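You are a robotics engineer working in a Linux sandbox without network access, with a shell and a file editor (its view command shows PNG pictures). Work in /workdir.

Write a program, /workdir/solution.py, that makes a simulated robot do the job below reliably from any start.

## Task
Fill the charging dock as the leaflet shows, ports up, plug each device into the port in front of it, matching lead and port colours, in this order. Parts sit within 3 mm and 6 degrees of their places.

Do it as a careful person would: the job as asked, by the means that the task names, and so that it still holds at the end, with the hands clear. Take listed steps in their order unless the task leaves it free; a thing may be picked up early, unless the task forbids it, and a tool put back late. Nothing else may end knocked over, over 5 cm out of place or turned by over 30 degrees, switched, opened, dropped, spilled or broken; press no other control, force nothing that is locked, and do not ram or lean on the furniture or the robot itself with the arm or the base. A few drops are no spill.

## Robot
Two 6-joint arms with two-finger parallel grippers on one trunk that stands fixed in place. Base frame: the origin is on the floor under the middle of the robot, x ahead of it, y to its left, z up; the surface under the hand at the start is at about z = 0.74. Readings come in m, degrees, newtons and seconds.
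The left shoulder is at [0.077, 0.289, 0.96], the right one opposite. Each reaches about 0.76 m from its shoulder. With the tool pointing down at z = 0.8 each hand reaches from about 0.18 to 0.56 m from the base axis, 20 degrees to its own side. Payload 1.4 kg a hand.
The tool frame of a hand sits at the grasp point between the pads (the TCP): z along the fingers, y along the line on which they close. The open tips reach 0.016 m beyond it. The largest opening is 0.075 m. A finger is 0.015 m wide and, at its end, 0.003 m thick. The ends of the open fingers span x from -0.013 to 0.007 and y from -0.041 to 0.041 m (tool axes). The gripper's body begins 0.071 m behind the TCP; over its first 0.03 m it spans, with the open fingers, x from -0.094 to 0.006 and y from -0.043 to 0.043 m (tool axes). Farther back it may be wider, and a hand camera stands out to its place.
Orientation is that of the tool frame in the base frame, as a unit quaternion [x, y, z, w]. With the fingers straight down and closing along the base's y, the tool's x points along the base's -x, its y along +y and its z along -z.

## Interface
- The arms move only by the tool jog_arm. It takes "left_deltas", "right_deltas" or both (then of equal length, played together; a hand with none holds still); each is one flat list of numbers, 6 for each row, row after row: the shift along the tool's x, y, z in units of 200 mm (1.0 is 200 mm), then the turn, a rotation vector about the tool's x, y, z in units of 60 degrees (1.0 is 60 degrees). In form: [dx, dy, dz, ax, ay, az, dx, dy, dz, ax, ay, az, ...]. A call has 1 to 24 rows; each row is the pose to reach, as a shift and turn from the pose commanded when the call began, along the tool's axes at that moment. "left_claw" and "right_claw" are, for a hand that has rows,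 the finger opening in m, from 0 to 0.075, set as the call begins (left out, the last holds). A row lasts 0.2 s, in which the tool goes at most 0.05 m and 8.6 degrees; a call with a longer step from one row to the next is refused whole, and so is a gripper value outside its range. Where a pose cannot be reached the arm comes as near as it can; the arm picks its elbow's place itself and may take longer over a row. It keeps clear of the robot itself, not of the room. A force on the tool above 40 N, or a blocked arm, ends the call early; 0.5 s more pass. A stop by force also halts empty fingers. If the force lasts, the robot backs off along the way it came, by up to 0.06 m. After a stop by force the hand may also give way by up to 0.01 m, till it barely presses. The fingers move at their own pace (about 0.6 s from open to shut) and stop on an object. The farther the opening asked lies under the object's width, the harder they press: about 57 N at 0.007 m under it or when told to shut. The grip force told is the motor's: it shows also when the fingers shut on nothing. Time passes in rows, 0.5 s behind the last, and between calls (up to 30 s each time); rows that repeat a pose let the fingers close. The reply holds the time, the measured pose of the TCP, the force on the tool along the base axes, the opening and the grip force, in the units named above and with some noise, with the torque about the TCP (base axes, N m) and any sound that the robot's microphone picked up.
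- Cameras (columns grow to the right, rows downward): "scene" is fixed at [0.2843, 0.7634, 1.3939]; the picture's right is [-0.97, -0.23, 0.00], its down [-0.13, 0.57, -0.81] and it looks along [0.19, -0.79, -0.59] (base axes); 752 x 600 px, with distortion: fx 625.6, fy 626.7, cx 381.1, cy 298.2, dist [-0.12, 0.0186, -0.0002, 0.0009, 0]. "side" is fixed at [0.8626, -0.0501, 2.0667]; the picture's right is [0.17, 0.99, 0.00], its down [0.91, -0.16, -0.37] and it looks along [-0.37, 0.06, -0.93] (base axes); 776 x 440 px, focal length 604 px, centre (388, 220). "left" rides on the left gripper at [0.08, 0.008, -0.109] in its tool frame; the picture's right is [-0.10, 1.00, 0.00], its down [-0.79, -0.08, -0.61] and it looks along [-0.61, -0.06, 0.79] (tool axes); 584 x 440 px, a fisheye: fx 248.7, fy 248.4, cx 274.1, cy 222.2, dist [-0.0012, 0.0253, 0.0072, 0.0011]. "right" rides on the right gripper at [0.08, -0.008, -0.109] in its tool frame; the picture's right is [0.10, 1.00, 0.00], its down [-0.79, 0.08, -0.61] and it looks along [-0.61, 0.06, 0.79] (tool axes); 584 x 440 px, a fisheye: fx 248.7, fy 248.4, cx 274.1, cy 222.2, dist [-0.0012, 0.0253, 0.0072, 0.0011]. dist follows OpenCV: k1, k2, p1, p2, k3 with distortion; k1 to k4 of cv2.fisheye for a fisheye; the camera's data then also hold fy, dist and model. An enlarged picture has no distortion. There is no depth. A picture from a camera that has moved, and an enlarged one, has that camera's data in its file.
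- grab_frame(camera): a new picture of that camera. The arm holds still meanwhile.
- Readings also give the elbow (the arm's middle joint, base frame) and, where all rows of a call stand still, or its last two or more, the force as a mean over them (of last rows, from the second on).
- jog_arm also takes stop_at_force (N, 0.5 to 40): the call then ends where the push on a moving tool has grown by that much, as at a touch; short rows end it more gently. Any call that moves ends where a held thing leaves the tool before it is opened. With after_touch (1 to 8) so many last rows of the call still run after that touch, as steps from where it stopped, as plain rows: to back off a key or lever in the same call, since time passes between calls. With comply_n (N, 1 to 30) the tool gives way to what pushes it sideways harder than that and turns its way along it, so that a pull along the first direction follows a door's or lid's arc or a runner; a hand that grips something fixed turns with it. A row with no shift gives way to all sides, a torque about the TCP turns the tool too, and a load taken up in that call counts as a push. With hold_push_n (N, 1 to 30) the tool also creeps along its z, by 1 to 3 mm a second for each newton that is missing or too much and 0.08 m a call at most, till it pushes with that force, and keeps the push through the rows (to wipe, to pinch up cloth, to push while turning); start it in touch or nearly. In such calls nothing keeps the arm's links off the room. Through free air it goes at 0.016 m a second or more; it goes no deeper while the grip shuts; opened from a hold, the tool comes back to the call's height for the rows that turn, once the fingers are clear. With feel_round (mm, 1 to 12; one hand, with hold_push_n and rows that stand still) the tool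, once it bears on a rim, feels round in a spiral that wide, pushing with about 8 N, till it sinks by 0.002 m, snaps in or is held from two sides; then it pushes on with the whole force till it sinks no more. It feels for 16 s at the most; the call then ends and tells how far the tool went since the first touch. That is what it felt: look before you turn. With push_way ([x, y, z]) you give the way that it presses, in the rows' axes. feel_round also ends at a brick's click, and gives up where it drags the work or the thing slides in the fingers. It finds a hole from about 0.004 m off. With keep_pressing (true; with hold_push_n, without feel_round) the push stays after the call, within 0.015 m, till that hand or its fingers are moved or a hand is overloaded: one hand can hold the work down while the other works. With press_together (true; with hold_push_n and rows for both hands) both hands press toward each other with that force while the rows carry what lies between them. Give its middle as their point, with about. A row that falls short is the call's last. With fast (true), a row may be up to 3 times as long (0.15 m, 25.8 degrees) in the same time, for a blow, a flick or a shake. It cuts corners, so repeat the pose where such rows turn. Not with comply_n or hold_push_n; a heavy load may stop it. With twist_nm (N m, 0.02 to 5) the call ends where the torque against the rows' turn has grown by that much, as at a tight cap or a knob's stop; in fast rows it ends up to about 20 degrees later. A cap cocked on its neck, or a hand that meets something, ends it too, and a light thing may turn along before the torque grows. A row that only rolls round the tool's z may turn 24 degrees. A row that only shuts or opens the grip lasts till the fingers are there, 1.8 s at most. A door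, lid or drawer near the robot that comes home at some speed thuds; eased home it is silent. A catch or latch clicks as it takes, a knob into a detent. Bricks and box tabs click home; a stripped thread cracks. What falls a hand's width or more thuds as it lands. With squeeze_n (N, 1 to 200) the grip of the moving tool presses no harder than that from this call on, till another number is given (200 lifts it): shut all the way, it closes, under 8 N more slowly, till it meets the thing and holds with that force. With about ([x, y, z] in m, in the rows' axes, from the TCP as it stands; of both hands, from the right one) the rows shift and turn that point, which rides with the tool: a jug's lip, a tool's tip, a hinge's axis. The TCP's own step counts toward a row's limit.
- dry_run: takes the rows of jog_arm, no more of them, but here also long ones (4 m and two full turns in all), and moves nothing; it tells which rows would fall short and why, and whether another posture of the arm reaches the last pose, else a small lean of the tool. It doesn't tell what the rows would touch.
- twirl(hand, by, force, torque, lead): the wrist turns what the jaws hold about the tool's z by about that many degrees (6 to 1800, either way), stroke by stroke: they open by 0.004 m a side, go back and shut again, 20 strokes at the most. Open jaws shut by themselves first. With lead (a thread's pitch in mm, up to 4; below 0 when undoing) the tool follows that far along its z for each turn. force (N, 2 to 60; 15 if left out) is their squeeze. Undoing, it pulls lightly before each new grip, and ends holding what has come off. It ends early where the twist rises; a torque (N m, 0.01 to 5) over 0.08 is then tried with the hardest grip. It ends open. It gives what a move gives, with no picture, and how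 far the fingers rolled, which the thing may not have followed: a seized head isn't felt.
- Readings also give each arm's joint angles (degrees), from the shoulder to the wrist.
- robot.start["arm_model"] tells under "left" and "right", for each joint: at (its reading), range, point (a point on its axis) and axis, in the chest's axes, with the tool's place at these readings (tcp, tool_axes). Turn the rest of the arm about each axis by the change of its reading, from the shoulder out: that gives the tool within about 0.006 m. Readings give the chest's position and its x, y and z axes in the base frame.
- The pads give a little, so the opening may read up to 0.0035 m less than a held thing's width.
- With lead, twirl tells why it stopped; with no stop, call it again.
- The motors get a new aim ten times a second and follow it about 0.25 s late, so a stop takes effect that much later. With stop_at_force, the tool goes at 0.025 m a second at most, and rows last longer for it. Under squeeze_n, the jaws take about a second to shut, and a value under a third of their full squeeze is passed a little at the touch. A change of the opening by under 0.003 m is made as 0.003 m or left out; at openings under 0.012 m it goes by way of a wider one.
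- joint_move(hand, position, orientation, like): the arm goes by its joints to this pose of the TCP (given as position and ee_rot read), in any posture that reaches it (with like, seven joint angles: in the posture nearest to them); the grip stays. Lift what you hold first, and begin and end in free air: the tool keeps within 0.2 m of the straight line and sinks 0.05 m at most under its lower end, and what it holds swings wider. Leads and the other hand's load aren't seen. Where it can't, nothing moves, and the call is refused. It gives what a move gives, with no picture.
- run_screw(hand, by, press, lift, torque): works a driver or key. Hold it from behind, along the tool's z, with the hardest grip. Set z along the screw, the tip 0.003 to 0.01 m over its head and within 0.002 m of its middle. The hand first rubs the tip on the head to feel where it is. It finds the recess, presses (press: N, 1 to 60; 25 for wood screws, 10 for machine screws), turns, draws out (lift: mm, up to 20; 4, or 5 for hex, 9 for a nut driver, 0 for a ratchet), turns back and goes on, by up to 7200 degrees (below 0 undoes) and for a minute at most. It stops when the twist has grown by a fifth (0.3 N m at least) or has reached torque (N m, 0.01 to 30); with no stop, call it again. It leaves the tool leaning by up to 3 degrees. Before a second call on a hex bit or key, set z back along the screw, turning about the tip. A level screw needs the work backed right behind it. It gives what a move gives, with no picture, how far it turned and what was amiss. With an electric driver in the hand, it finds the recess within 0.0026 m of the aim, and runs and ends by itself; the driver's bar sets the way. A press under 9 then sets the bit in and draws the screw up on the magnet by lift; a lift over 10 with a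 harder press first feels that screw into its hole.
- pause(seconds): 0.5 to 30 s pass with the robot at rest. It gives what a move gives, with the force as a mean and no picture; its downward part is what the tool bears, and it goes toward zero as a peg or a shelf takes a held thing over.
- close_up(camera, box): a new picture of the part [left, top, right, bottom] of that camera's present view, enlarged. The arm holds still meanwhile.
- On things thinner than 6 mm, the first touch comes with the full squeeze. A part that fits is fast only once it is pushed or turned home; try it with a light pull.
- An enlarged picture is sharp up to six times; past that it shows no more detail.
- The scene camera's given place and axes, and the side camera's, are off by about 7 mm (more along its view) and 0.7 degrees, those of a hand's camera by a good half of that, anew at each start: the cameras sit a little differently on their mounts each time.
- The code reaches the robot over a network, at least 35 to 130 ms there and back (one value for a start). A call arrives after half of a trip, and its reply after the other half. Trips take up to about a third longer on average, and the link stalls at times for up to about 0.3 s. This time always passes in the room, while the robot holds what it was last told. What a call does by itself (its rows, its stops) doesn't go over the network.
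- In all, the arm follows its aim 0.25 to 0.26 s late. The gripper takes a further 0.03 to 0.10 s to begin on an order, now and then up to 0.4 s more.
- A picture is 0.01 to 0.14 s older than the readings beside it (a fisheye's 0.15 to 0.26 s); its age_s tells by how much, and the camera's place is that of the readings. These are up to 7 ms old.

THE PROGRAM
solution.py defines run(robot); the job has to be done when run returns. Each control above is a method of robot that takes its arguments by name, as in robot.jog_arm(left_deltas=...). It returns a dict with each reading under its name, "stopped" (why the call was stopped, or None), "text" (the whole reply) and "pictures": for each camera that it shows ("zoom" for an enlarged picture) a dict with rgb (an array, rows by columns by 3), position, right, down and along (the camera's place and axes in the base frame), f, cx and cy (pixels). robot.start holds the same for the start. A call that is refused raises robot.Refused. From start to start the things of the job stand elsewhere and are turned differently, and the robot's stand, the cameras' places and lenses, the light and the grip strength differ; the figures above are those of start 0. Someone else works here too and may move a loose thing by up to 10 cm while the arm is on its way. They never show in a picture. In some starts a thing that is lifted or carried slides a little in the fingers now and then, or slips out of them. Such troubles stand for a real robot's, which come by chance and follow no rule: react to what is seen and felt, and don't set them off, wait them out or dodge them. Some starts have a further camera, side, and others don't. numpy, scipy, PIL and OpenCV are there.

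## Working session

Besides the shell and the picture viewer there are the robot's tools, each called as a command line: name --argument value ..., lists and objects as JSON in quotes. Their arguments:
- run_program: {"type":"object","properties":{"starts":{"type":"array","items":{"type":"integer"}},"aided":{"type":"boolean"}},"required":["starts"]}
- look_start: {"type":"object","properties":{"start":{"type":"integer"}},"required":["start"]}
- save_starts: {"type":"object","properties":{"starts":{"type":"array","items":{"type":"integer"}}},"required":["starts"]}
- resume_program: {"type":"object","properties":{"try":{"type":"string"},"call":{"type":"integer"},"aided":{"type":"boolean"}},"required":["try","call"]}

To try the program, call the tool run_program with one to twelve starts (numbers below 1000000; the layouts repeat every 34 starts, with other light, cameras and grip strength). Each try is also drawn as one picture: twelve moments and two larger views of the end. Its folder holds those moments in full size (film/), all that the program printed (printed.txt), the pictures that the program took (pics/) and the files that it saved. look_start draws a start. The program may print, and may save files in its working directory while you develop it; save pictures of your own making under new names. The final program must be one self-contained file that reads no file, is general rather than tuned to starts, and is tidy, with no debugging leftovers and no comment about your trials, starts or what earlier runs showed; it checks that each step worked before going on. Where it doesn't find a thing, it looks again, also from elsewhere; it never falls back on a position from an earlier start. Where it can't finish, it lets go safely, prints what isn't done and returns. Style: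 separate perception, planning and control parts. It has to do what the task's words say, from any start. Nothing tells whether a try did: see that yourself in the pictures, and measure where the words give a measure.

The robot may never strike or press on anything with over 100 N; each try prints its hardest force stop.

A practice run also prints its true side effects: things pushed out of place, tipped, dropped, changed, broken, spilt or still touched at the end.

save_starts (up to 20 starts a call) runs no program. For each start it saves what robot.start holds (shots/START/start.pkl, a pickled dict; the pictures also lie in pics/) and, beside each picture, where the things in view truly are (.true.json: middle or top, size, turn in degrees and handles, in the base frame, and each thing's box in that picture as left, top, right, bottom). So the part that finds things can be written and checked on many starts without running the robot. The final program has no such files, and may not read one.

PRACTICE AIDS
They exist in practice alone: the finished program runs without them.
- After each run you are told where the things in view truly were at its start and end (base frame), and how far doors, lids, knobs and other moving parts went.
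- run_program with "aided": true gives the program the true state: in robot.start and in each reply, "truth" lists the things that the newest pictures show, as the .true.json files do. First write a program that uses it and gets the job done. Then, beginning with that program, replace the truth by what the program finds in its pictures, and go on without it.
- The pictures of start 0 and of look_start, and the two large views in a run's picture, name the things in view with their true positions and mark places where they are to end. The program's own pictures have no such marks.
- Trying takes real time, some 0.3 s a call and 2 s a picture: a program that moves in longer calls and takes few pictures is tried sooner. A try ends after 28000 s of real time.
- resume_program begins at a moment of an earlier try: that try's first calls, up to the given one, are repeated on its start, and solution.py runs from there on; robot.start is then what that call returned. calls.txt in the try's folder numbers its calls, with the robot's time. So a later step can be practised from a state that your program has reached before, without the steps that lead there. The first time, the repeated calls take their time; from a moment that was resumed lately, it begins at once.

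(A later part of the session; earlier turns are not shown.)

View /workdir/pics/a.png

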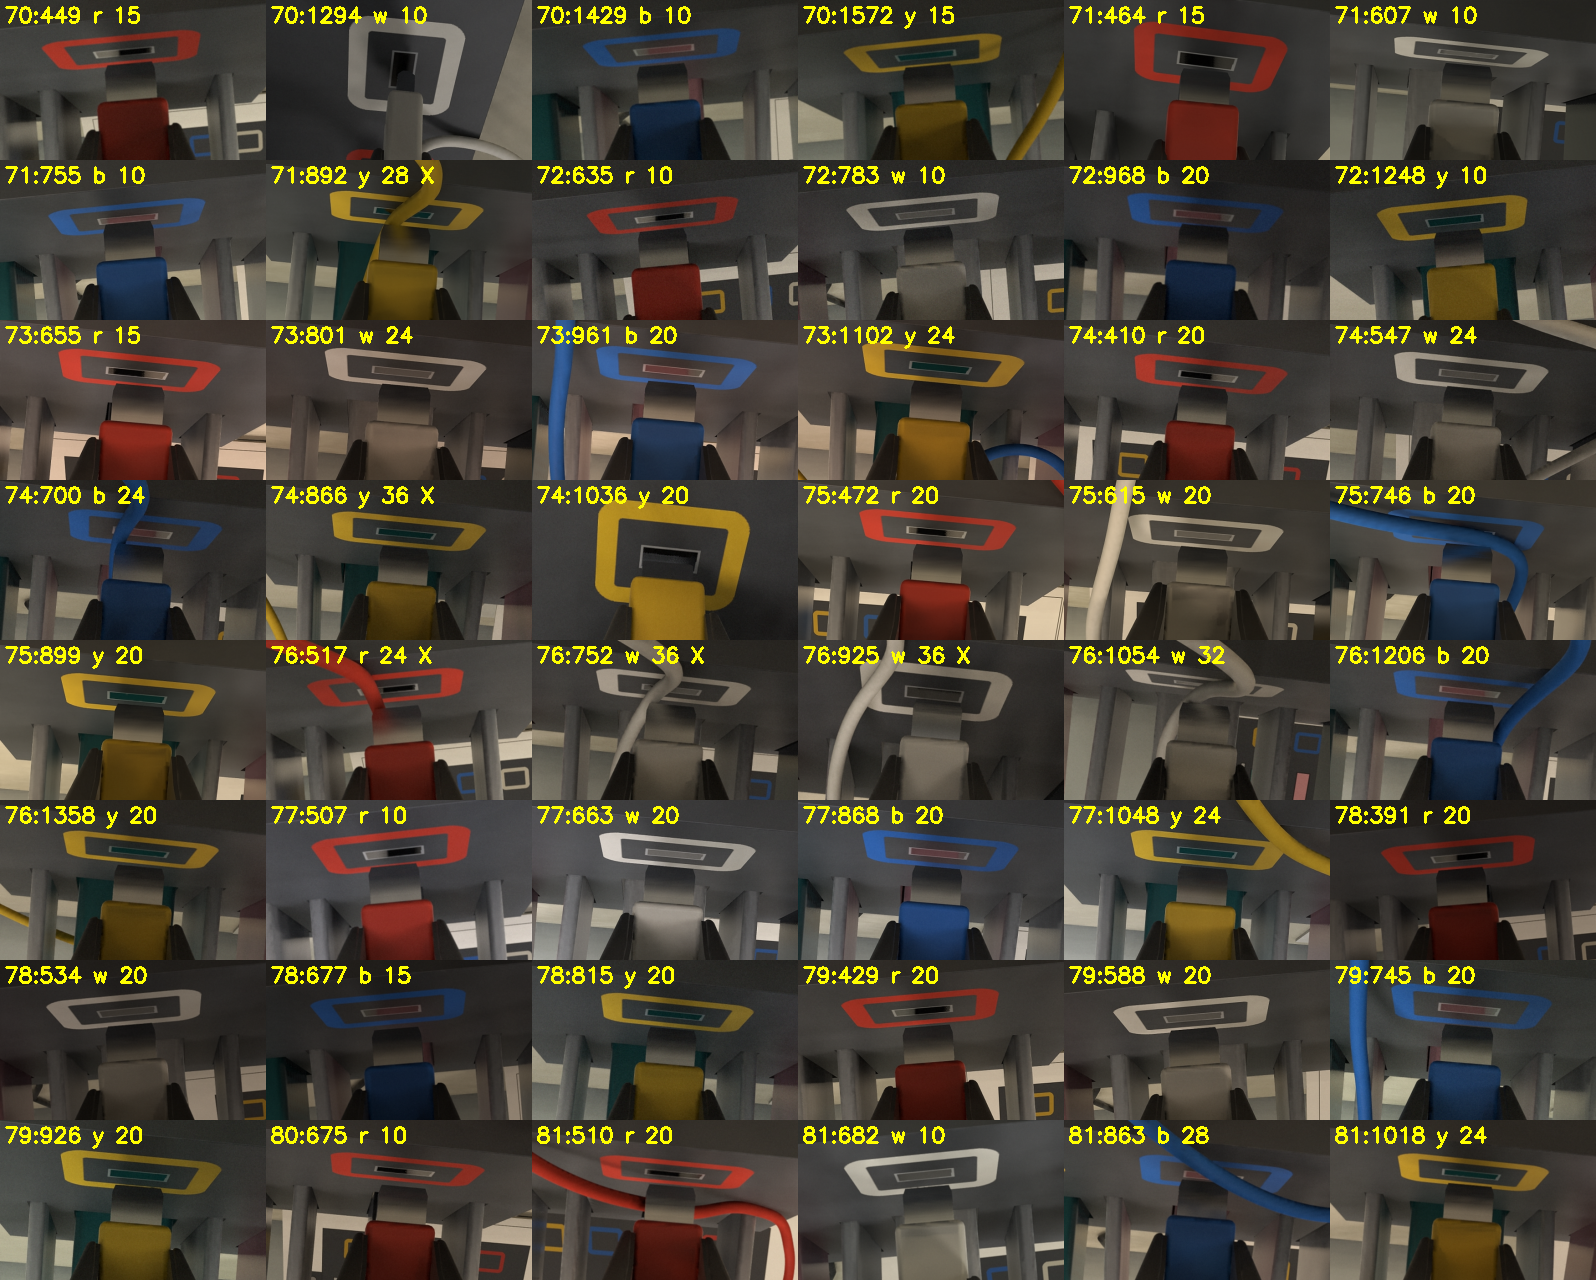

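```bash
cd /workdir && cat src/72_eyes.py
```

```text
# ======================================================================
# Control: looking
# ======================================================================

KINDRED = {"grey": "white", "wood": "yellow"}
DOCK_PATTERN = lattice((-0.06, 0.05), (-0.11, 0.11), [0])


class FixedCamera:
    """A camera of the room."""

    def __init__(self, robot, name, arms):
        self.robot, self.name, self.arms = robot, name, arms
        self.lens = View(robot.start["pictures"][name])
        self.error = np.eye(4)

    def posed(self, picture):
        view = View(picture, self.lens.table)
        view.frame = self.error @ view.told
        view.blockers = self.ready().blockers
        return view

    def ready(self):
        """The camera as it is now, for telling what it would see."""
        self.lens.frame = self.error @ self.lens.told
        self.lens.blockers = [solid for arm in self.arms for solid in arm.solids()]
        return self.lens

    def glance(self):
        return self.posed(self.robot.grab_frame(camera=self.name)["pictures"][self.name])

    def look(self, points, margin=6):
        box = self.ready().box_around(points, margin)
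        return self.posed(self.robot.close_up(camera=self.name, box=box)["pictures"]["zoom"])

    def register(self, dock):
        """Corrects the camera's pose by the dock."""
        view = self.look(apply(dock, DOCK_PATTERN), 25)
        model = DOCK_EDGES.placed(inverse(view.frame) @ dock)
        seen = search_dock(view)[1]
        start = view.frame if seen is None else seen @ inverse(dock) @ view.frame
        fit = fit_pose([view], lambda *_: model, view.frame, spreads([8, 8, 12], 1.0), (7 * MM, *FINE_REACHES), start)
        print("register", self.name, fit.support, gap(view.frame, fit.frame) * U)
        if fit.support > 0.35:
            self.error = view.frame @ inverse(fit.frame) @ self.error


class Eyes:
    """Brings cameras to bear on things, and keeps them calibrated."""

    def __init__(self, robot, arms, scene):
        self.arms, self.scene = arms, scene
        self.fixed = [FixedCamera(robot, name, arms) for name in ("scene", "side") if name in robot.start["pictures"]]

    def park(self, arm):
        rest = pose((0.24, arm.chain.side * 0.52, 0.99), hand_rotation(arm.chain.side * 30, 10))
        if apart(arm.tool, rest)[0] > 0.04:
            if not self.scene.surveyed:
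                arm.rise(self.scene.obstacles())
            arm.travel(rest, self.scene.obstacles())

    def call(self, arm):
        """Clears the table for one arm."""
        self.park(arm.partner)

    def dock_in(self, view):
        """The dock's fit in a view, without any guess."""
        score, frame = search_dock(view)
        if score < 0.9:
            return Fit(frame, np.zeros((6, 6)), 0.0, 0)
        return fit_pose([view], lambda *_: DOCK_EDGES, frame, spreads([15, 15, 1], [0.3, 0.3, 4]), (6 * MM, *FINE_REACHES[:3]))

    def find_dock(self):
        def views():
            yield from (camera.glance() for camera in self.fixed)
            for arm, y in itertools.product(self.arms[::-1], (-0.1, 0.1, -0.3)):
                yield from (arm.glance() for _ in self.tour(arm, np.array([0.48, y, TABLE_Z]), (0.3, 0.42), 50, 1))

        for view in views():
            fit = self.dock_in(view)
            if fit.support > 0.5:
                self.scene.set_dock(flat_pose(*fit.frame[:2, 3], TABLE_Z + DOCK_SIZE[2], yaw_of(fit.frame)))
                return
        raise Setback("the dock is nowhere to be seen")

    def tour(self, arm, target, distances, elevation, count, subject=()):
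        """Brings a hand's camera to look at a point, time after time, from sides that differ as much as they can."""
        obstacles = self.scene.obstacles()
        tools = arm.planner.viewpoints(target, distances, obstacles, arm.opening, elevation)
        eyes = (tools @ arm.calibration.mount)[:, :3, 3]
        clear = in_sight(target, eyes, [solid for solid in self.scene.solids(*subject) if solid.distance(target) > 0], -MM)
        if not clear.any():
            return
        self.call(arm)
        tools, sights = tools[clear], unit(eyes[clear] - target)
        angles = arm.chain.solve(tools)[0] * Planner.EFFORT
        effort = lambda: np.linalg.norm(angles - arm.chain.solve(arm.tool)[0] * Planner.EFFORT, axis=-1)
        traits = np.c_[sights, angles / 120]
        chosen = [np.argmin(effort() / 400 - sights[:, 2])]
        while len(chosen) < min(count, len(tools)):
            chosen.append(np.linalg.norm(traits[:, None] - traits[chosen], axis=-1).min(1).argmax())
        while chosen:
            tool = tools[chosen.pop(0)]
            if arm.planner.slack(tool) > 2:
                arm.travel(tool, obstacles)
                yield
            chosen.sort(key=effort().__getitem__)

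    def seat_camera(self, arm):
        """Measures how the camera sits on the hand, by the fingers."""
        for opening in (0.02, WIDE_OPEN):
            arm.set_fingers(opening)
            view = arm.look(apply(arm.tool, lattice([0.007], np.array([-1, 1]) * (opening / 2 + 0.012), (0.02, -0.035))))
            view.frame, view.blockers = np.eye(4), []
            fit = fit_pose([view], lambda *_: finger_edges(arm.opening), inverse(arm.calibration.mount),
                           spreads(5, 0.6), (8 * MM, 6 * MM, *FINE_REACHES))
            if fit.support > 0.6:
                carry = adjoint(inverse(fit.frame))
                arm.calibration.add_seat(inverse(fit.frame), carry.T @ fit.information @ carry)

    def sight_dock(self, arm):
        """Learns where the hand truly is from one picture of the dock."""
        dock = self.scene.dock
        view = arm.look(apply(dock, DOCK_PATTERN), 15)
        starts = (search_dock(view, rise * MM)[1] for rise in (0, 10, -10, 20, -20))
        for start in itertools.chain([dock], starts):
            fit = fit_pose([view], lambda *_: DOCK_EDGES, dock, spreads(30, 8), (6 * MM, *FINE_REACHES), start)
            if fit.support > 0.62:
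                print("sight", round(fit.support, 2), gap(dock, fit.frame) * U)
                arm.calibration.add_sighting(arm.reading, dock @ inverse(fit.frame) @ view.frame, dock, fit.information)
                return
        print("sight failed")

    def calibrate(self, arm):
        self.seat_camera(arm)
        target = self.scene.dock[:3, 3] + 0.02 * Z + 0.04 * arm.chain.side * Y
        for count in (8, 4, 4):
            for _ in self.tour(arm, target, (0.22, 0.34), 30, count):
                self.sight_dock(arm)
            if len(arm.calibration.sightings) >= 6:
                return
        raise Setback(f"the {arm.name} hand's camera does not make out the dock")

    def overview(self, arms):
        """Wide pictures from above of the table before some arms."""
        views = []
        for arm in sorted(arms, key=lambda arm: abs(arm.tool[1, 3])):
            arm.rise(self.scene.obstacles())
            for x, y in ((0.36, 0.0), (0.52, 0.1), (0.52, 0.35), (0.33, 0.35)):
                target = np.array([x, y * arm.chain.side, TABLE_Z + 0.04])
                views += [arm.glance() for _ in self.tour(arm, target, (0.28, 0.42), 48, 1, self.scene.parts)]
        self.park(arm)
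        views += [camera.glance() for camera in self.fixed]
        return views

    def evidence(self, views, part):
        others = [other for other in self.scene.parts if other is not part and other.frame is not None]
        tint = part.shape.body.tint
        alike = [other.solid for other in others if KINDRED.get(other.shape.body.tint, other.shape.body.tint) == KINDRED.get(tint, tint)]
        alike += [Solid.box(lead.port.frame @ pose(lead.port.depth * Z), RING_SIZE) for lead in self.scene.leads if lead.colour == tint]
        veils = ("grey", "black") if part is self.scene.rack else ()
        return [Evidence(view, tint, self.scene.solids(part), alike + self.scene.stand, veils) for view in views]

    def find_rack(self, views):
        """Finds the rack, and by what stands in it which way round it is."""
        scene = self.scene
        found = search(RACK, self.evidence(views, scene.rack), (*TABLE_AREA[0], TABLE_Z + 6 * MM),
                       (*TABLE_AREA[1], TABLE_Z + RACK.size[2]), STANDING)
        if not found or found[0][0] < 0.15:
            raise Setback("the rack is nowhere to be seen")
        contents = {part: part.place.seat for part in scene.within(scene.rack_slots)}
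        frames = found[0][1] @ HALF_TURNS
        scores = sum((agreement(part.shape, frames @ seat, self.evidence(views, part), 4 * MM)
                      for part, seat in contents.items() if part.shape is not DIVIDER), np.zeros(2))
        members = [(RACK, np.eye(4))] + [(part.shape, seat) for part, seat in contents.items()]

        def model(view, frame):
            solids = [shape.solid(frame @ seat) for shape, seat in members]
            return Edges.join([shape_edges(shape, view, frame @ seat, solids[:k] + solids[k + 1:] + scene.solids()).placed(seat)
                               for k, (shape, seat) in enumerate(members)])

        fit = fit_pose(views, model, frames[scores.argmax()], spreads([8, 8, 0.1], [0.01, 0.01, 3]), (9 * MM, 6 * MM, 4 * MM, 3 * MM))
        print("rack", round(found[0][0], 2), round(fit.support, 2), fit.frame[:3, 3] * 1000, yaw_of(fit.frame))
        scene.set_rack(fit.frame)

    def likely_poses(self, views, part):
        """Searches the whole table for a part, first as it would stand, then in any pose. Gives merits and poses."""
        evidence, shape, found = self.evidence(views, part), part.shape, []
        corners = (*TABLE_AREA[0], TABLE_Z + 3 * MM), (*TABLE_AREA[1], TABLE_Z + shape.size[2])
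        for stances in (STANDING, LYING)[shape is DIVIDER:]:
            for score, frame, _ in search(shape, evidence, *corners, stances, tumbling=stances is LYING):
                fit = fit_part(views, shape, frame, pose(apply(frame, shape.body.centre)), spreads([6, 6, 0.5], [0.3, 0.3, 8]),
                               self.scene.solids(part), WIDE_REACHES[1:4])
                found.append((score + fit.support * min(fit.count / 300, 1), fit.frame))
            found.sort(key=lambda entry: -entry[0])
            if found and found[0][0] > 0.9:
                break
        print("find", shape.name, [(round(f[0], 2), f[1][:3, 3] * 1000) for f in found[:3]])
        return found

    def find(self, views, part):
        for merit, frame in self.likely_poses(views, part)[:4]:
            part.frame = frame
            if (merit > 0.9 and part.standing) or self.confirm(part, 3):
                return
        part.frame = None
        raise Setback(f"the {part.shape.name} is nowhere to be seen")

    def survey(self):
        """Finds the rack and all dividers and devices that are not in the dock."""
        scene = self.scene
        views = self.overview(self.arms)
        loose = [part for part in scene.devices[::-1] + scene.dividers if not part.depth]
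        for part in [scene.rack, *loose, *scene.within(scene.rack_slots)]:
            part.frame = None
        self.find_rack(views)
        for part in loose:
            self.find(views, part)
        for view in views[::-1]:
            scene.note_bare(view)
        scene.surveyed = True

    def close_views(self, target, half_width, count):
        """Close pictures, from above and from several sides, of what lies around a point."""
        around, views = target + CUBE * (2 * half_width, 2 * half_width, 0.02), []
        arms = sorted(self.arms, key=lambda arm: arm.chain.side * (0.1 - target[1]))
        for (farthest, elevation), arm in itertools.product(((0.23, 52), (0.33, 36)), arms):
            if len(views) < 2:
                tour = self.tour(arm, target, half_width + np.array([0.13, farthest]), elevation, count - len(views), self.scene.plugs)
                views += [arm.look(around) for _ in tour]
        return views

    def plug_options(self, lead, spot):
        """Takes a close look at a spot. Gives merit, pose and plug for each way in which a lost plug may lie there."""
        views, solids = self.close_views(spot, 0.055, 2), self.scene.solids()
        for plug in lead.lost_plugs if views else ():
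            for merit, frame in plug_poses(plug.shape, views, self.evidence(views, plug), spot, solids):
                spine = apply(frame, np.c_[[0.1, 0.5, 1.0]] * plug.shape.size[2] * Z)
                if lead.place_at(plug, frame) or all(solid.distance(spine).min() > -MM for solid in solids):
                    for view in views: NOTES.append(("option", view.call, plug.shape.name, frame, merit))
                    yield merit, frame, plug

    def sweeps(self, lead):
        """Sets of pictures, each with the corners of the room that it is good for: at a lead's haunts, then everywhere."""
        for middle, half_width in lead.haunts:
            low, high = middle[:2] + np.c_[[-1.2, 1.2]] * half_width
            yield self.close_views(middle, half_width, 3), (*low, TABLE_Z + 4 * MM), (*high, middle[2] + 0.08)
        for arms in (self.arms[1:], self.arms):
            yield self.overview(arms), (*TABLE_AREA[0], TABLE_Z + 4 * MM), (*TABLE_AREA[1], TABLE_Z + 0.07)

    def find_plugs(self, lead):
        """Searches for a lead's loose plugs, farther and farther afield and less and less choosy."""
        lead.stir()
        options, least_merit = [], 1.12 if lead.colour == "white" else 1.3
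        for views, low, high in self.sweeps(lead):
            looked_at = []
            for view in views[::-1]:
                self.scene.note_bare(view)
            for spot in blobs(lead.narrow.shape, self.evidence(views, lead.lost_plugs[0]), low, high, 5):
                if lead.can_reach(spot) and all(np.linalg.norm(spot - other) > 0.03 for other in looked_at):
                    looked_at.append(spot)
                    print("  spot", lead.colour, spot * 1000)
                    options += self.plug_options(lead, spot)
                    if lead.adopt(options, least_merit):
                        return
            least_merit = max(least_merit - 0.11, 0.98)
            if lead.adopt(options, least_merit):
                return

    def find_cord(self, lead):
        """Points at which a lead's cord lies free on the table behind its loose plugs, and its direction there."""
        behind = [plug.middle + 0.09 * unit(plug.frame[:3, 2] * (1, 1, 0)) for plug in lead.loose_plugs if plug.frame is not None]
        middle = np.r_[np.mean(behind, 0)[:2], TABLE_Z] if behind else None
        views = behind and self.close_views(middle, 0.11, 3)
        if not views:
            return [], []
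        points, yaws = cord_points(views, lead.colour, middle - 0.13, middle + 0.13, self.scene.solids())
        behind_plugs = lead.distance_to_tips(points) > 0.055
        return points[behind_plugs], yaws[behind_plugs]

    def anchored(self, view, place, others, shift_mm):
        """Sets a view right by a device's socket, or else by the edges around a place. Tells how well that went, from 0 to 1."""
        by_edges = lambda: float(anchor(view, self.scene.landmarks(place, view), others, shift_mm))
        return (anchor_at_socket(view, place.mouth, others, 3.0) or by_edges() / 2) if place.is_socket else by_edges()

    def post_watcher(self, hold, place):
        """Brings the free hand's camera to where it sees a held plug and its port from the side, each time from another."""
        arm, target, scene = hold.arm.partner, place.mouth[:3, 3], self.scene
        holder = [solid.placed(pose(target - hold.frame[:3, 3] + 4 * MM * Z)) for solid in hold.arm.solids()]
        tools = np.concatenate([arm.planner.viewpoints(target, distances, scene.obstacles() + holder + hold.arm.solids(), arm.opening, 24)
                                for distances in ((0.23, 0.3), (0.28, 0.36))])
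        eyes = (tools @ arm.calibration.mount)[:, :3, 3]
        points = target + lattice((-0.005, 0.005), [0], (0.002, 0.008))
        clear = np.all([in_sight(point, eyes, scene.solids() + holder) for point in points], 0)
        if clear.any():
            tools, eyes, sights = tools[clear], eyes[clear], unit(eyes[clear] - target)
            costs = np.abs(np.abs(sights @ hold.arm.tool[:3, 1]) - 0.85) + 0.5 * np.abs(sights[:, 2] - 0.52) + 0.5 / arm.planner.slack(tools)
            costs -= 0.4 * np.mean([in_sight(point, eyes, scene.solids() + scene.stalks()) for point in [*points, *(points + 0.012 * Z)]], 0)
            costs += sum(0.3 * np.exp(-np.sum((sights - tried) ** 2, 1) / 0.2 ** 2) for tried in hold.watched_from)
            hold.watched_from += (sights[costs.argmin()],)
            print("  WATCH", len(clear), clear.sum(), sights[costs.argmin()], costs.min().round(2))
            with contextlib.suppress(Setback):
                arm.travel(tools[costs.argmin()], scene.obstacles())

    def side_views(self, cameras, shape, frame, place):
        """Pictures from those of some cameras that see a part's lower end and what it is to go into, each with how well."""
        scene, skin = self.scene, shape.skin()
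        points = apply(frame, skin)
        for camera in cameras:
            if camera.ready().sees(points[skin[:, 2] < (0.3 if shape.is_plug else 0.5) * shape.size[2]], scene.solids()).mean() > 0.5:
                view = camera.look(points, 20)
                clarity = self.anchored(view, place, [*scene.solids(place.host), shape.solid(frame)], 2.0)
                if clarity:
                    yield view, clarity

    def measure(self, arm, part, shift_mm=6.0):
        """Takes a close look at a part that isn't held, and updates its pose. Tells whether it was seen."""
        scene, shape, place = self.scene, part.shape, part.place
        others = scene.solids(part)
        view = arm.look(apply(part.frame, shape.skin()), 22 if part.depth else 12)
        pivot, prior = pose(part.middle), spreads([shift_mm, shift_mm, 2.5], [0.6, 0.6, shift_mm])
        slack = prior * 1.5 if place or part.standing else spreads(1.5 * shift_mm, 8)
        if part.is_loose_plug:
            pivot, prior, slack = plug_pivot(shape, part.frame), spreads([4, 4, 0.6], [8, 2, 6]), spreads([5, 5, 0.6], [20, 2, 10])
        elif part.depth and self.anchored(view, place, scene.solids(place.host), min(shift_mm, 4.0)):
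            arm.trust(view)
            pivot, prior = place.frame @ pose(place.depth / 2 * Z), spreads([0.6, 0.6, 2.0 if shape.is_plug else 0.4], [2.5, 1.0, 1.0])
            slack = spreads([1, 1, 3], [4, 5, 2])
        fit = best_fit([view], shape, part.frame, pivot, prior, slack, others, 0.62 if part.depth and not shape.is_plug else 0.86)
        share = colour_share([view], shape, fit.frame, others)
        print("  measure", shape.name, round(fit.support, 2), fit.count, round(share, 2), gap(part.frame, fit.frame) * U)
        NOTES.append(("fit", view.call, shape.name, fit.frame))
        if fit.support < (0.72 if share < 0.4 else 0.55) or fit.count < 25:
            return False
        part.frame = port_up(view, shape, fit.frame, others) if shape.has_port else fit.frame
        return True

    def visits(self, part):
        """Gives an arm each time that its camera has been brought to another good view of a part."""
        target = apply(part.frame, (0, 0, 0.8 * part.shape.size[2]))
        for arm in sorted(self.arms, key=lambda arm: np.linalg.norm(arm.tool[:3, 3] - target)):
            yield from (arm for _ in self.tour(arm, target, (0.17, 0.32), 35, 3, [part]))

    def confirm(self, part, looks=1):
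        """Measures a part from wherever it can be seen well. Tells whether it is there."""
        sightings = (arm for arm in self.visits(part) if self.measure(arm, part))
        return len(list(itertools.islice(sightings, looks))) > 0

    def insist(self, part):
        """It is a setback if a part is not to be seen from anywhere at the place where it should be."""
        if not self.confirm(part):
            part.forget()
            raise Setback(f"the {part.shape.name} is not where it was")

    def sees_home(self, arm, part):
        """Whether a close look shows a part just where it was put in."""
        shape, place, others = part.shape, part.place, self.scene.solids(part)
        view = arm.look(apply(place.frame, shape.skin()), 30)
        anchor(view, self.scene.landmarks(place, view), self.scene.solids(place.host), 4.0)
        fit = fit_part([view], shape, place.frame, place.mouth, spreads([0.8, 0.8, 1.5], 1.5), others)
        least_support, leeway = (0.62, 3.2 * MM) if shape.is_plug else (0.3, 7 * MM)
        print("  seated", shape.name, round(fit.support, 2), round(colour_share([view], shape, fit.frame, others), 2), gap(place.frame, fit.frame) * U)
        NOTES.append(("fit", view.call, shape.name, fit.frame))
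        return fit.support > least_support and apart(place.frame, fit.frame)[0] < leeway and colour_share([view], shape, fit.frame, others) > 0.5

    def is_home(self, part):
        return any(self.sees_home(arm, part) for arm in self.visits(part))

    def lean_of(self, plug):
        """How far a device's plug is seen to be off its place, across the pocket, as the device leans."""
        scene, device = self.scene, plug.place.host
        around = np.vstack([apply(device.frame, device.shape.skin()), plug.tail])
        views = [camera.look(around, 25) for camera in self.fixed]
        views += [arm.look(around, 40) for arm in itertools.islice(self.visits(device), 2)]
        views = [view for view in views if self.anchored(view, device.place, scene.solids(), 3.0)] or views
        hinge, leans = device.frame @ pose(device.depth / 2 * Z), np.arange(-5, 5.1, 0.25)
        frames = hinge @ pose(rotation=turn(X, leans)) @ inverse(hinge) @ plug.frame
        scores = agreement(plug.shape, frames, self.evidence(views, plug), 2 * MM) - 0.01 * np.abs(leans)
        for e in self.evidence(views, plug): s_ = agreement(plug.shape, frames, [e], 2 * MM); print("  lean", e.view.call, leans[s_.argmax()], s_[::4])
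        return (inverse(plug.frame) @ frames[scores.argmax()])[1, 3] * plug.frame[:3, 1]

    def inspect(self):
        """Looks at every seated plug if one was heard to pop out, and forgets where that one was."""
        if any("pop" in arm.heard for arm in self.arms):
            for arm in self.arms:
                arm.heard.discard("pop")
            for plug in self.scene.plugs:
                if plug.snapped and not self.is_home(plug):
                    print("GONE", plug.shape.name)
                    plug.forget()

    def examine(self, hold):
        """Finds how a plug has settled in the fingers: it may have rolled or be pinched across its corners."""
        arm, shape = hold.arm, hold.part.shape
        view, options = arm.look(apply(hold.frame, shape.skin()), 40), []
        for grip in hold.grip.rolls(shape, arm.opening):
            guess = arm.tool @ inverse(grip.tool)
            pivot = pose(apply(guess, shape.body.centre), view.frame[:3, :3])
            fit = best_fit([view], shape, guess, pivot, spreads(0.5, 0.8), spreads([0.5, 4, 0.5], 3), [], 0.6, tries=3)
            options.append((fit.support, fit.frame if fit.support > 0.55 else guess, grip.width))
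        _, frame, width = max(options, key=lambda option: option[0])
        print("  examine", round(arm.opening * 1000, 1), np.array([option[0] for option in options]), gap(hold.frame, frame) * U)
        NOTES.append(("fit", view.call, shape.name, frame))
        hold.grip = replace(hold.grip, width=width)
        hold.seen_at(frame)

    def spot(self, hold, guess):
        """Where the free hand's camera sees a plug that the other hand holds out; the guess if it doesn't make it out."""
        shape, middle = hold.part.shape, pose(hold.part.shape.body.centre)
        view = hold.arm.partner.look(apply(guess, shape.skin()), 22)
        pivot = pose(apply(guess, shape.body.centre), view.frame[:3, :3])
        rig = [solid.placed(hold.grip.tool) for solid in gripper_solids(hold.grip.width)]
        view.blockers = hold.arm.partner.solids()[-len(rig):]
        fit = best_fit([view], replace(shape, cover=rig), guess, pivot, spreads([3, 3, 0.6], [1.2, 1.2, 2]),
                       spreads([4, 4, 0.6], [2, 2, 5]), [], 0.7)
        print("  offered", round(fit.support, 2), fit.count, gap(pivot, fit.frame @ inverse(guess) @ pivot) * U)
        NOTES.append(("fit", view.call, shape.name, fit.frame))
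        shift, angle = apart(hold.frame @ middle, fit.frame @ middle)
        plausible = shift < 9 * MM and angle < 12
        return fit.frame if fit.count >= 15 and fit.support > (0.4 if plausible else 0.75) else guess

    def gauge(self, hold, place):
        """Measures how a part sits in the hand and, near a deep place, where the hand is. Tells whether the place was seen."""
        scene, arm, shape = self.scene, hold.arm, hold.part.shape
        others = scene.solids()
        views = [arm.look(apply(hold.frame, shape.skin()), 40 if place.is_socket else 22)]
        hold.clarity = anchored = place.depth and self.anchored(views[0], place, [*scene.solids(place.host), shape.solid(hold.frame)], 3.0)
        if anchored:
            arm.trust(views[0])
        if place.depth and not shape.is_plug:
            views += [view for view, _ in self.side_views(self.fixed, shape, hold.frame, place)]
        prior = spreads([1.5, 0.4, 1.5], [0.8, 2, 0.8]) if len(views) > 1 else spreads([0.5, 0.4, 0.5], [0.8, 0.6, 0.8])
        fit = best_fit(views, shape, hold.frame, arm.tool @ pose(PAD), prior, spreads([4, 0.5, 4], [1, 9, 1]), others,
                       0.8 if len(views) > 1 else -1 if hold.sure else 0.6)
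        share = colour_share(views[:1], shape, fit.frame, others)
        print("  gauge", shape.name, len(views), round(fit.support, 2), fit.count, round(share, 2), gap(hold.frame, fit.frame) * U)
        for view in views: NOTES.append(("fit", view.call, shape.name, fit.frame))
        seen = fit.support > (0.6 if share < 0.35 and not shape.is_plug else 0.45)
        if seen:
            hold.seen_at(fit.frame)
        seen_from_side = shape.is_plug and self.gauge_from_side(hold, place, views[0])
        hold.sure = hold.sure or (seen and seen_from_side)
        if anchored or hold.clarity > 0.8:
            hold.caught_in = None
        if not (seen or seen_from_side or hold.sure):
            raise Setback(f"the {shape.name} is not in the hand as it should be")
        return anchored

    def gauge_from_side(self, hold, place, own):
        """Measures what the hand's own view tells badly: how far off the port is, and the plug's lean. Tells whether it could."""
        arm, shape, tip = hold.arm, hold.part.shape, hold.frame[:3, 3]
        sight = unit(tip - own.eye)
        across = unit(np.cross(arm.tool[:3, 1], sight))
        pivot = pose(tip, np.c_[across, np.cross(sight, across), sight])
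        for view, clarity in self.side_views([arm.partner, *self.fixed], shape, hold.frame, place):
            fit = best_fit([view], shape, hold.frame, pivot, spreads([0.6, 0.3, 2.5], [0.3, 2.5, 0.3]),
                           spreads([0.6, 0.3, 4], [0.3, 7, 0.3]), self.scene.solids() + self.scene.stalks(), 0.7)
            print("  side", round(fit.support, 2), fit.count, gap(hold.frame, fit.frame) * U)
            NOTES.append(("fit", view.call, shape.name, fit.frame))
            hold.clarity = max(hold.clarity, clarity)
            if fit.support > 0.5:
                farther = (apply(fit.frame @ hold.grip.tool, PAD) - apply(arm.tool, PAD)) @ sight
                own.frame = shifted(own.frame, (farther - np.clip(farther / 2, -MM, MM)) * sight)
                arm.trust(own)
                hold.seen_at(fit.frame)
                return True
        return False
```

```bash
cd /workdir && cat src/30_dock.py src/36_fit.py src/38_leads.py; grep -n "def \|^class " src/20_view.py; sed -n '/^WIDE_PLUGS/,$p' src/10_parts.py; grep -n -B12 -A3 "^WIDE_PLUGS" src/10_parts.py | head -40; cat fits.py | head -20
```

```text
# ======================================================================
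# Perception: the dock
# ======================================================================

def dock_edges():
    parts = [Edges.rectangle((0, 0, 0), DOCK_SIZE, corner=2 * MM, step=5 * MM)]
    for y in SLOT_Y:
        parts.append(Edges.rectangle((ROW_X, y, 0), SLOT_SIZE, "hole", "dock", MM, 4 * MM))
    for y, size, colour in zip(BAY_Y, POCKET_SIZES, COLOURS):
        parts.append(Edges.rectangle((ROW_X, y, 0), size, "hole", "dock", MM, 4 * MM))
        parts.append(Edges.rectangle((PORT_X, y, 0), RING_SIZE, colour, "dock", 5.5 * MM))
        parts.append(Edges.rectangle((PORT_X, y, 0), (20 * MM, 26 * MM), "dock", colour, 1.5 * MM))
    return Edges.join(parts)


def rack_edges():
    top = RACK.size[2] * Z
    parts = [Edges.rectangle(top, RACK.size, corner=2 * MM, step=5 * MM)]
    for slot, size in zip(RACK_SLOTS, [(61, 11.5)] + [(58, 7)] * 5):
        parts.append(Edges.rectangle(top + slot[1, 3] * Y, np.array(size) * MM, "hole", "wood", MM, 3 * MM))
    return Edges.join(parts)


DOCK_EDGES, RACK_EDGES = dock_edges(), rack_edges()


def search_dock(view, rise=0.0):
    """Slides the pattern of the port rings over a level view; gives a score and a pose."""
    step, top = 2 * MM, TABLE_Z + DOCK_SIZE[2] + rise
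    grid = level_grid((0.15, 0.85), (-0.55, 0.4), top, step)
    pixels = view.project(grid)
    ratios = view.sample(pixels) / view.table
    shown = view.shows(pixels)
    layers = {name: likeness(ratios, name) * shown for name in ("red", "blue", "yellow")}
    layers["white"] = np.clip(ratios.min(-1) - 0.4, 0, 0.6) * shown
    layers["dock"] = likeness(ratios, "dock") * shown
    ring = np.array([(x, y) for x in (-12.5, 12.5) for y in (-12, -4, 4, 12)]
                    + [(x, y) for x in (-6, 6) for y in (-15.5, 15.5)]) * MM
    around = np.array([(-21, 0), (21, 0), (0, -27), (0, 27), (-6, -7), (6, 7)]) * MM
    size = np.array(grid.shape[:2]) - 160

    def mean_at(name, spots, yaw):
        cells = np.rint(spots @ turn(Z, yaw)[:2, :2].T / step).astype(int) + 80
        return sum(layers[name][i:i + size[0], j:j + size[1]] for i, j in cells) / len(cells)

    best = (0.0, None)
    for yaw in np.arange(-45, 46, 3.0):
        score = sum(np.sqrt(mean_at(name, ring + (PORT_X, y), yaw) * mean_at("dock", around + (PORT_X, y), yaw))
                    * (0.4 if name == "white" else 1.0) for name, y in zip(COLOURS, BAY_Y))
        i, j = np.unravel_index(score.argmax(), score.shape)
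        if score[i, j] > best[0]:
            best = (float(score[i, j]), flat_pose(*grid[i + 80, j + 80], yaw))
    return best



# ======================================================================
# Perception: measuring a part whose pose is roughly known
# ======================================================================

FINE_REACHES = (4 * MM, 3 * MM, 2 * MM, 1.2 * MM, 0.8 * MM)
WIDE_REACHES = (11 * MM, 7 * MM, *FINE_REACHES)


def fit_part(views, shape, guess, pivot, prior, others, reaches=FINE_REACHES):
    """Fits a part's edges. `prior` tells how far it may shift and turn along the axes of the `pivot` frame."""
    inside = inverse(pivot) @ guess
    fit = fit_pose(views, lambda view, frame: shape_edges(shape, view, frame @ inside, others).placed(inside),
                   pivot, prior, reaches)
    carry = adjoint(inside)
    return Fit(fit.frame @ inside, carry.T @ fit.information @ carry, fit.support, fit.count)


def best_fit(views, shape, guess, pivot, prior, slack, others, enough, tries=20):
    """Fits a part near its guessed pose. Unless that has `enough` support, climbs on in steps as long as `slack`."""
    best, inside = fit_part(views, shape, guess, pivot, prior, others, FINE_REACHES[1:]), inverse(pivot) @ guess
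    to_beat = best.support + 0.1
    for attempt, step in enumerate(np.random.default_rng(0).normal(size=(tries, 6)) * slack):
        if best.support > (0.86 if attempt else enough):
            break
        start = nudged(best.frame @ inverse(inside), step * (attempt > 0))
        fit = fit_part(views, shape, start @ inside, start, slack, others, WIDE_REACHES[min(attempt, 1):])
        merit = fit.support - 0.008 * np.sum((gap(pivot, fit.frame @ inverse(inside)) / slack) ** 2)
        if merit > to_beat and fit.count > 0.9 * best.count:
            best, to_beat = fit, merit + 0.03
    return best


def port_up(view, shape, frame, others):
    """A device's pose, turned end for end if the view shows that its port is at the other end."""
    ends = frame, frame @ pose(shape.size[2] * Z, turn(X, 180))
    for end, other_end in (ends, ends[::-1]):
        rim = socket_edges(shape)
        points = apply(end, rim.points)
        if unit(view.eye - points[0]) @ end[:3, 2] > 0.4 and view.sees(points, others).all():
            found = match_edges(view, rim, end, 2.5 * MM, faintest=9.0)
            return end if len(found.points) > 0.4 * found.sought else other_end
    return frame


def colour_share(views, shape, frame, others):
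    """How much of what the views show of a part's place has the part's colour."""
    block = shape.body
    points = apply(frame, block.centre + lattice(*[(-0.3, -0.1, 0.1, 0.3)] * 3) * block.size)
    ratios = np.vstack([view.sample(view.project(points[view.sees(points, others)])) / view.table for view in views])
    return float(np.mean(likeness(ratios, block.tint) > 0.08 + likeness(ratios, "table"))) if len(ratios) else 0.0


def anchor(view, edges, others, shift_mm):
    """Moves a view so that edges of known place show where they belong. Tells whether that worked."""
    edges = edges[view.sees(edges.points, others)]
    if len(edges.points) < 25:
        return False
    middle = pose(edges.points.mean(0))
    model = edges.placed(inverse(middle))
    fit = fit_pose([view], lambda *_: model, middle, spreads(shift_mm, 0.15 * shift_mm), (2.2 * shift_mm * MM, *FINE_REACHES))
    print("   anchor", round(fit.support, 2), fit.count, gap(middle, fit.frame) * U)
    if fit.support > 0.5:
        view.frame = middle @ inverse(fit.frame) @ view.frame
    return fit.support > 0.5


def anchor_at_socket(view, mouth, others, shift_mm):
    """Moves a view across its line of sight so that a socket's dark hole shows where it belongs.

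    Tells how clearly the hole shows, up to 1; if it doesn't, that is 0 and the view stays.
    """
    edges = Edges.rectangle((0, 0, 0), SOCKET_HOLE, corner=0.3 * MM, step=0.5 * MM)
    sides = edges.across @ (1, 2, 0)
    edges = edges.placed(mouth)
    seen = view.sees(edges.points, others) & (unit(view.eye - mouth[:3, 3])[2] > 0.12)
    scale = view.focal[0] / (inverse(view.frame) @ mouth)[2, 3]
    steps = np.arange(-2.5, 2.51, 1 / 30) * shift_mm * MM
    shifts = lattice(steps, steps, [0])
    light = np.log(view.image.mean(-1) + 10)
    rim, hole = (view.sample(view.project(edges.points + out * MM * edges.across) + scale * shifts[:, None, :2], light) for out in (0.35, -0.55))
    contrast = np.tanh((rim - hole) / 0.2)
    means = [contrast[:, seen & (sides == side)].mean(1) for side in set(sides[seen]) if np.sum(seen & (sides == side)) > 2]
    if len(means) < 2:
        return 0.0
    merit = (np.mean(means, 0) + np.min(means, 0)) / 2 - 0.02 * (np.linalg.norm(shifts, axis=1) / (shift_mm * MM)) ** 2
    best = (merit > merit.max() - 0.04) & (np.linalg.norm(shifts - shifts[merit.argmax()], axis=1) < 0.6 * MM)
    print("   socket", round(merit.max(), 2), len(means), shifts[best].mean(0)[:2] * 1000)
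    if merit.max() < 0.6:
        return 0.0
    view.frame = view.frame @ pose(-shifts[best].mean(0))
    return merit.max()


# ======================================================================
# Perception: leads
# ======================================================================

def plug_pivot(shape, frame):
    """A level frame in the middle of a lying plug, with x along its length."""
    return flat_pose(*apply(frame, shape.body.centre), heading(frame[:3, 2]))


def plug_poses(shape, views, evidence, spot, others):
    """Likely poses of a plug near a spot, each with a merit that grows with its colour's and its edges' agreement."""
    low, high = np.maximum(spot - 0.045, (-1, -1, TABLE_Z + 3 * MM)), spot + (0.045, 0.045, 0.025)
    for score, frame, rests in search(shape, evidence, low, high, ROLLING, tumbling=True):
        prior = spreads([2, 2, 1.5], [6, 2 if rests else 5, 5])
        fits = [fit_part([view], shape, frame, plug_pivot(shape, frame), prior, others, FINE_REACHES[1:4]) for view in views]
        yield score + 0.1 * rests + sum(fit.support * fit.count for fit in fits) / max(sum(fit.count for fit in fits), 40), frame


def squared(shape, frame):
    """The pose that closing fingers give a lying plug: rolled flat or on edge, and down on the table if that is near."""
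    stance = LYING[int(abs(frame[2, 0]) < 0.84 * abs(frame[2, 1]))]
    pitch = np.degrees(np.arcsin(frame[2, 2]))
    stance = turn(-Y, pitch * (abs(pitch) > 8)) @ stance
    middle = apply(frame, shape.body.centre)
    level = middle[2] - np.abs(stance[2]) @ shape.body.size / 2
    propped = TABLE_Z + 9 * MM * max(stance[2, 2], 0)
    return resting(shape, stance, middle, heading(frame[:3, 2]), propped if level < propped + 8 * MM else level)


def cord_filters(yaw):
    """Weights, on a grid of millimetres, that average along a cord and over the strip on either side of it."""
    cells = lattice(range(-13, 14), range(-13, 14), [0]) @ turn(Z, yaw)
    along, across = (cells[:, k].reshape(27, 27) for k in (0, 1))
    bands = [np.clip(half + 0.5 - np.abs(across - middle), 0, 1) * (np.abs(along) < 7.5) for middle, half in ((0, 1), (-7, 2.5), (7, 2.5))]
    return [(band / band.sum()).astype(np.float32) for band in bands]


def cord_points(views, colour, low, high, solids):
    """Points where all views that see them show a cord on the table with room beside it, and its direction there."""
    grid, yaws = level_grid((low[0], high[0]), (low[1], high[1]), TABLE_Z + CORD_RADIUS, MM), np.arange(0, 180, 15.0)
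    sharp, weakest, voters = 0.0, 1.0, 0
    for view in views:
        ratios = view.sample(view.project(grid)) / view.table
        own, table = likeness(ratios, colour), likeness(ratios, "table")
        anything = np.max([likeness(ratios, name) for name in (*COLOURS, "black")], 0)
        own, anything = ((layer / (layer + table + 0.12)).astype(np.float32) for layer in (own, anything))
        ridges = []
        for middle, *sides in map(cord_filters, yaws):
            ridges.append(cv2.filter2D(own, -1, middle) - np.maximum(*(cv2.filter2D(anything, -1, side) for side in sides)))
        seen = ndimage.minimum_filter(np.kron(view.sees(grid[::4, ::4], solids), np.ones((4, 4), bool))[:len(grid), :grid.shape[1]], 13)
        sharp = sharp + np.maximum(ridges, 0) * seen
        weakest = np.minimum(weakest, np.where(seen, ndimage.maximum_filter(np.array(ridges), (3, 5, 5), mode="wrap"), 1))
        voters = voters + seen
    merit = sharp / np.maximum(voters, 1) * (weakest > 0.17) * (voters >= min(2, len(views)))
    best = merit.max(0)
    peaks = (best == ndimage.maximum_filter(best, 5)) & (best > 0.17)
    return grid[peaks], yaws[merit.argmax(0)[peaks]]
6:class View:
9:    def __init__(self, picture, table=None):
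29:    def eye(self):
32:    def pixels(self, points):
51:    def project(self, points):
54:    def rays(self, pixels):
65:    def on_level(self, pixels, z):
69:    def shows(self, pixels, margin=2):
73:    def sees(self, points, others=()):
78:    def box_around(self, points, margin):
90:    def sample(self, pixels, layer=None):
99:    def table_colour(self):
109:def level_grid(xs, ys, z, step):
114:def likeness(ratios, name):
124:class Edges:
139:    def line(start, end, across, inside="", outside="", step=2 * MM, inward=np.inf):
148:    def rectangle(centre, size, inside="", outside="", corner=MM, step=2 * MM):
158:    def join(parts):
161:    def placed(self, frame):
165:    def __getitem__(self, chosen):
170:class Matches:
179:    def errors(self, frame):
183:def match_edges(view, edges, frame, reach, faintest=2.0):
224:class Fit:
231:    def spread(self):
237:def fit_pose(views, model, guess, prior, reaches, start=None, edge_noise=1.8):
266:def outline(block, eye):
282:def socket_edges(shape):
286:def shape_edges(shape, view, frame, others=()):
WIDE_PLUGS = tuple(Shape(f"wide {colour} plug", [Block.upright(9, 16.8, 8.7, 34.4, 1.6, colour),
                                                 Block.upright(4.5, 12, 0, 8.7, 0.4, "")]) for colour in COLOURS)
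NARROW_PLUGS = tuple(Shape(f"narrow {colour} plug", [Block.upright(7.5, 12.9, 6.5, 32.2, 1.3, colour),
                                                     Block.upright(2.7, 8.4, 0, 6.5, 0.4, "")]) for colour in COLOURS)


# The gripper, in the tool frame: a finger's reach toward -x and its thickness at each z, in millimetres.
FINGER_Z, FINGER_BACK, FINGER_THICKNESS = (-71, -62, -12, 15.5), (-94, -85, -31, -5), (28, 28, 7.7, 3)
FINGER_FRONT = 6
WIDE_OPEN = 0.075
PALM = Solid.box(pose((-0.044, 0, -0.086)), (0.1, 0.1, 0.03))
WRIST_SOLIDS = [Solid.box(pose((-0.044, 0, -0.16)), (0.075, 0.075, 0.13)),
                Solid.box(pose((0.05, 0, -0.118)), (0.11, 0.04, 0.035))]
ROBOT_STAND = [Solid.box(pose((0.06, y, 0.9)), (0.15, 0.14, 0.32)) for y in (-0.295, 0.295)]
ROBOT_STAND.append(Solid.box(pose((-0.02, 0, 0.8)), (0.37, 0.9, 0.2)))


def finger_section(z, opening, across=2):
    """Points around both fingers at one depth."""
    xs = np.linspace(np.interp(z, FINGER_Z, FINGER_BACK), FINGER_FRONT, across)
    points = lattice(xs, (0, np.interp(z, FINGER_Z, FINGER_THICKNESS)), [z]) * MM + opening / 2 * Y
    return points, points * (1, -1, 1)


def gripper_solids(opening):
    sections = [finger_section(z, opening) for z in FINGER_Z]
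    return [PALM] + [Solid.hull(np.vstack([section[side] for section in chosen]))
                     for side in (0, 1) for chosen in (sections[:3], sections[2:])]
100-        return (points[np.abs(points).max(1) == 0.5] + 0.5 * Z) * self.size
101-
102-
103-DIVIDER = Shape("divider", [Block.upright(55.5, 4.5, 0, 60, 1.3, "grey")])
104-RACK = Shape("rack", [Block.upright(80, 219, 0, 20.5, 0.3, "wood")])
105-RACK_SLOTS = pose(lattice([0], np.arange(-88, 93, 36), [5]) * MM)
106-DEVICES = (
107-    Shape("phone", [Block.upright(59, 10, 0, 124, 2, "black")], True),
108-    Shape("big battery pack", [Block.upright(58, 26, 0, 104, 2.5, "white")], True),
109-    Shape("slim battery pack", [Block.upright(46, 17, 0, 92, 2, "pink")], True),
110-    Shape("speaker", [Block.upright(40, 32, 0, 80, 2.5, "teal")], True),
111-)
112:WIDE_PLUGS = tuple(Shape(f"wide {colour} plug", [Block.upright(9, 16.8, 8.7, 34.4, 1.6, colour),
113-                                                 Block.upright(4.5, 12, 0, 8.7, 0.4, "")]) for colour in COLOURS)
114-NARROW_PLUGS = tuple(Shape(f"narrow {colour} plug", [Block.upright(7.5, 12.9, 6.5, 32.2, 1.3, colour),
115-                                                     Block.upright(2.7, 8.4, 0, 6.5, 0.4, "")]) for colour in COLOURS)
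import sys
from rp import *
from lib import *
SH={s.name:s for s in (DIVIDER,RACK,*DEVICES,*WIDE_PLUGS,*NARROW_PLUGS)}
def show(r,calls,cols=3,w=520,out='pics/a.png',crop=False):
    ims=[]
    for c in calls:
        v=r.view(c); im=v.rgb.copy(); P=None
        for n in r.notes:
            if n[0]=='fit' and n[1]==c:
                P=apply(n[3],shape_edges(SH[n[2]],v,n[3]).points); draw(v,P,im=im)
        for n in r.tagged('dock'): draw(v,apply(n[1],DOCK_EDGES.points),(255,0,255),im=im)
        ims.append(label(im,c))
    tile(ims,out,cols,w)
if __name__=='__main__':
    r=Run(sys.argv[1]); show(r,[int(x) for x in sys.argv[4:]],int(sys.argv[2]),int(sys.argv[3]))
```

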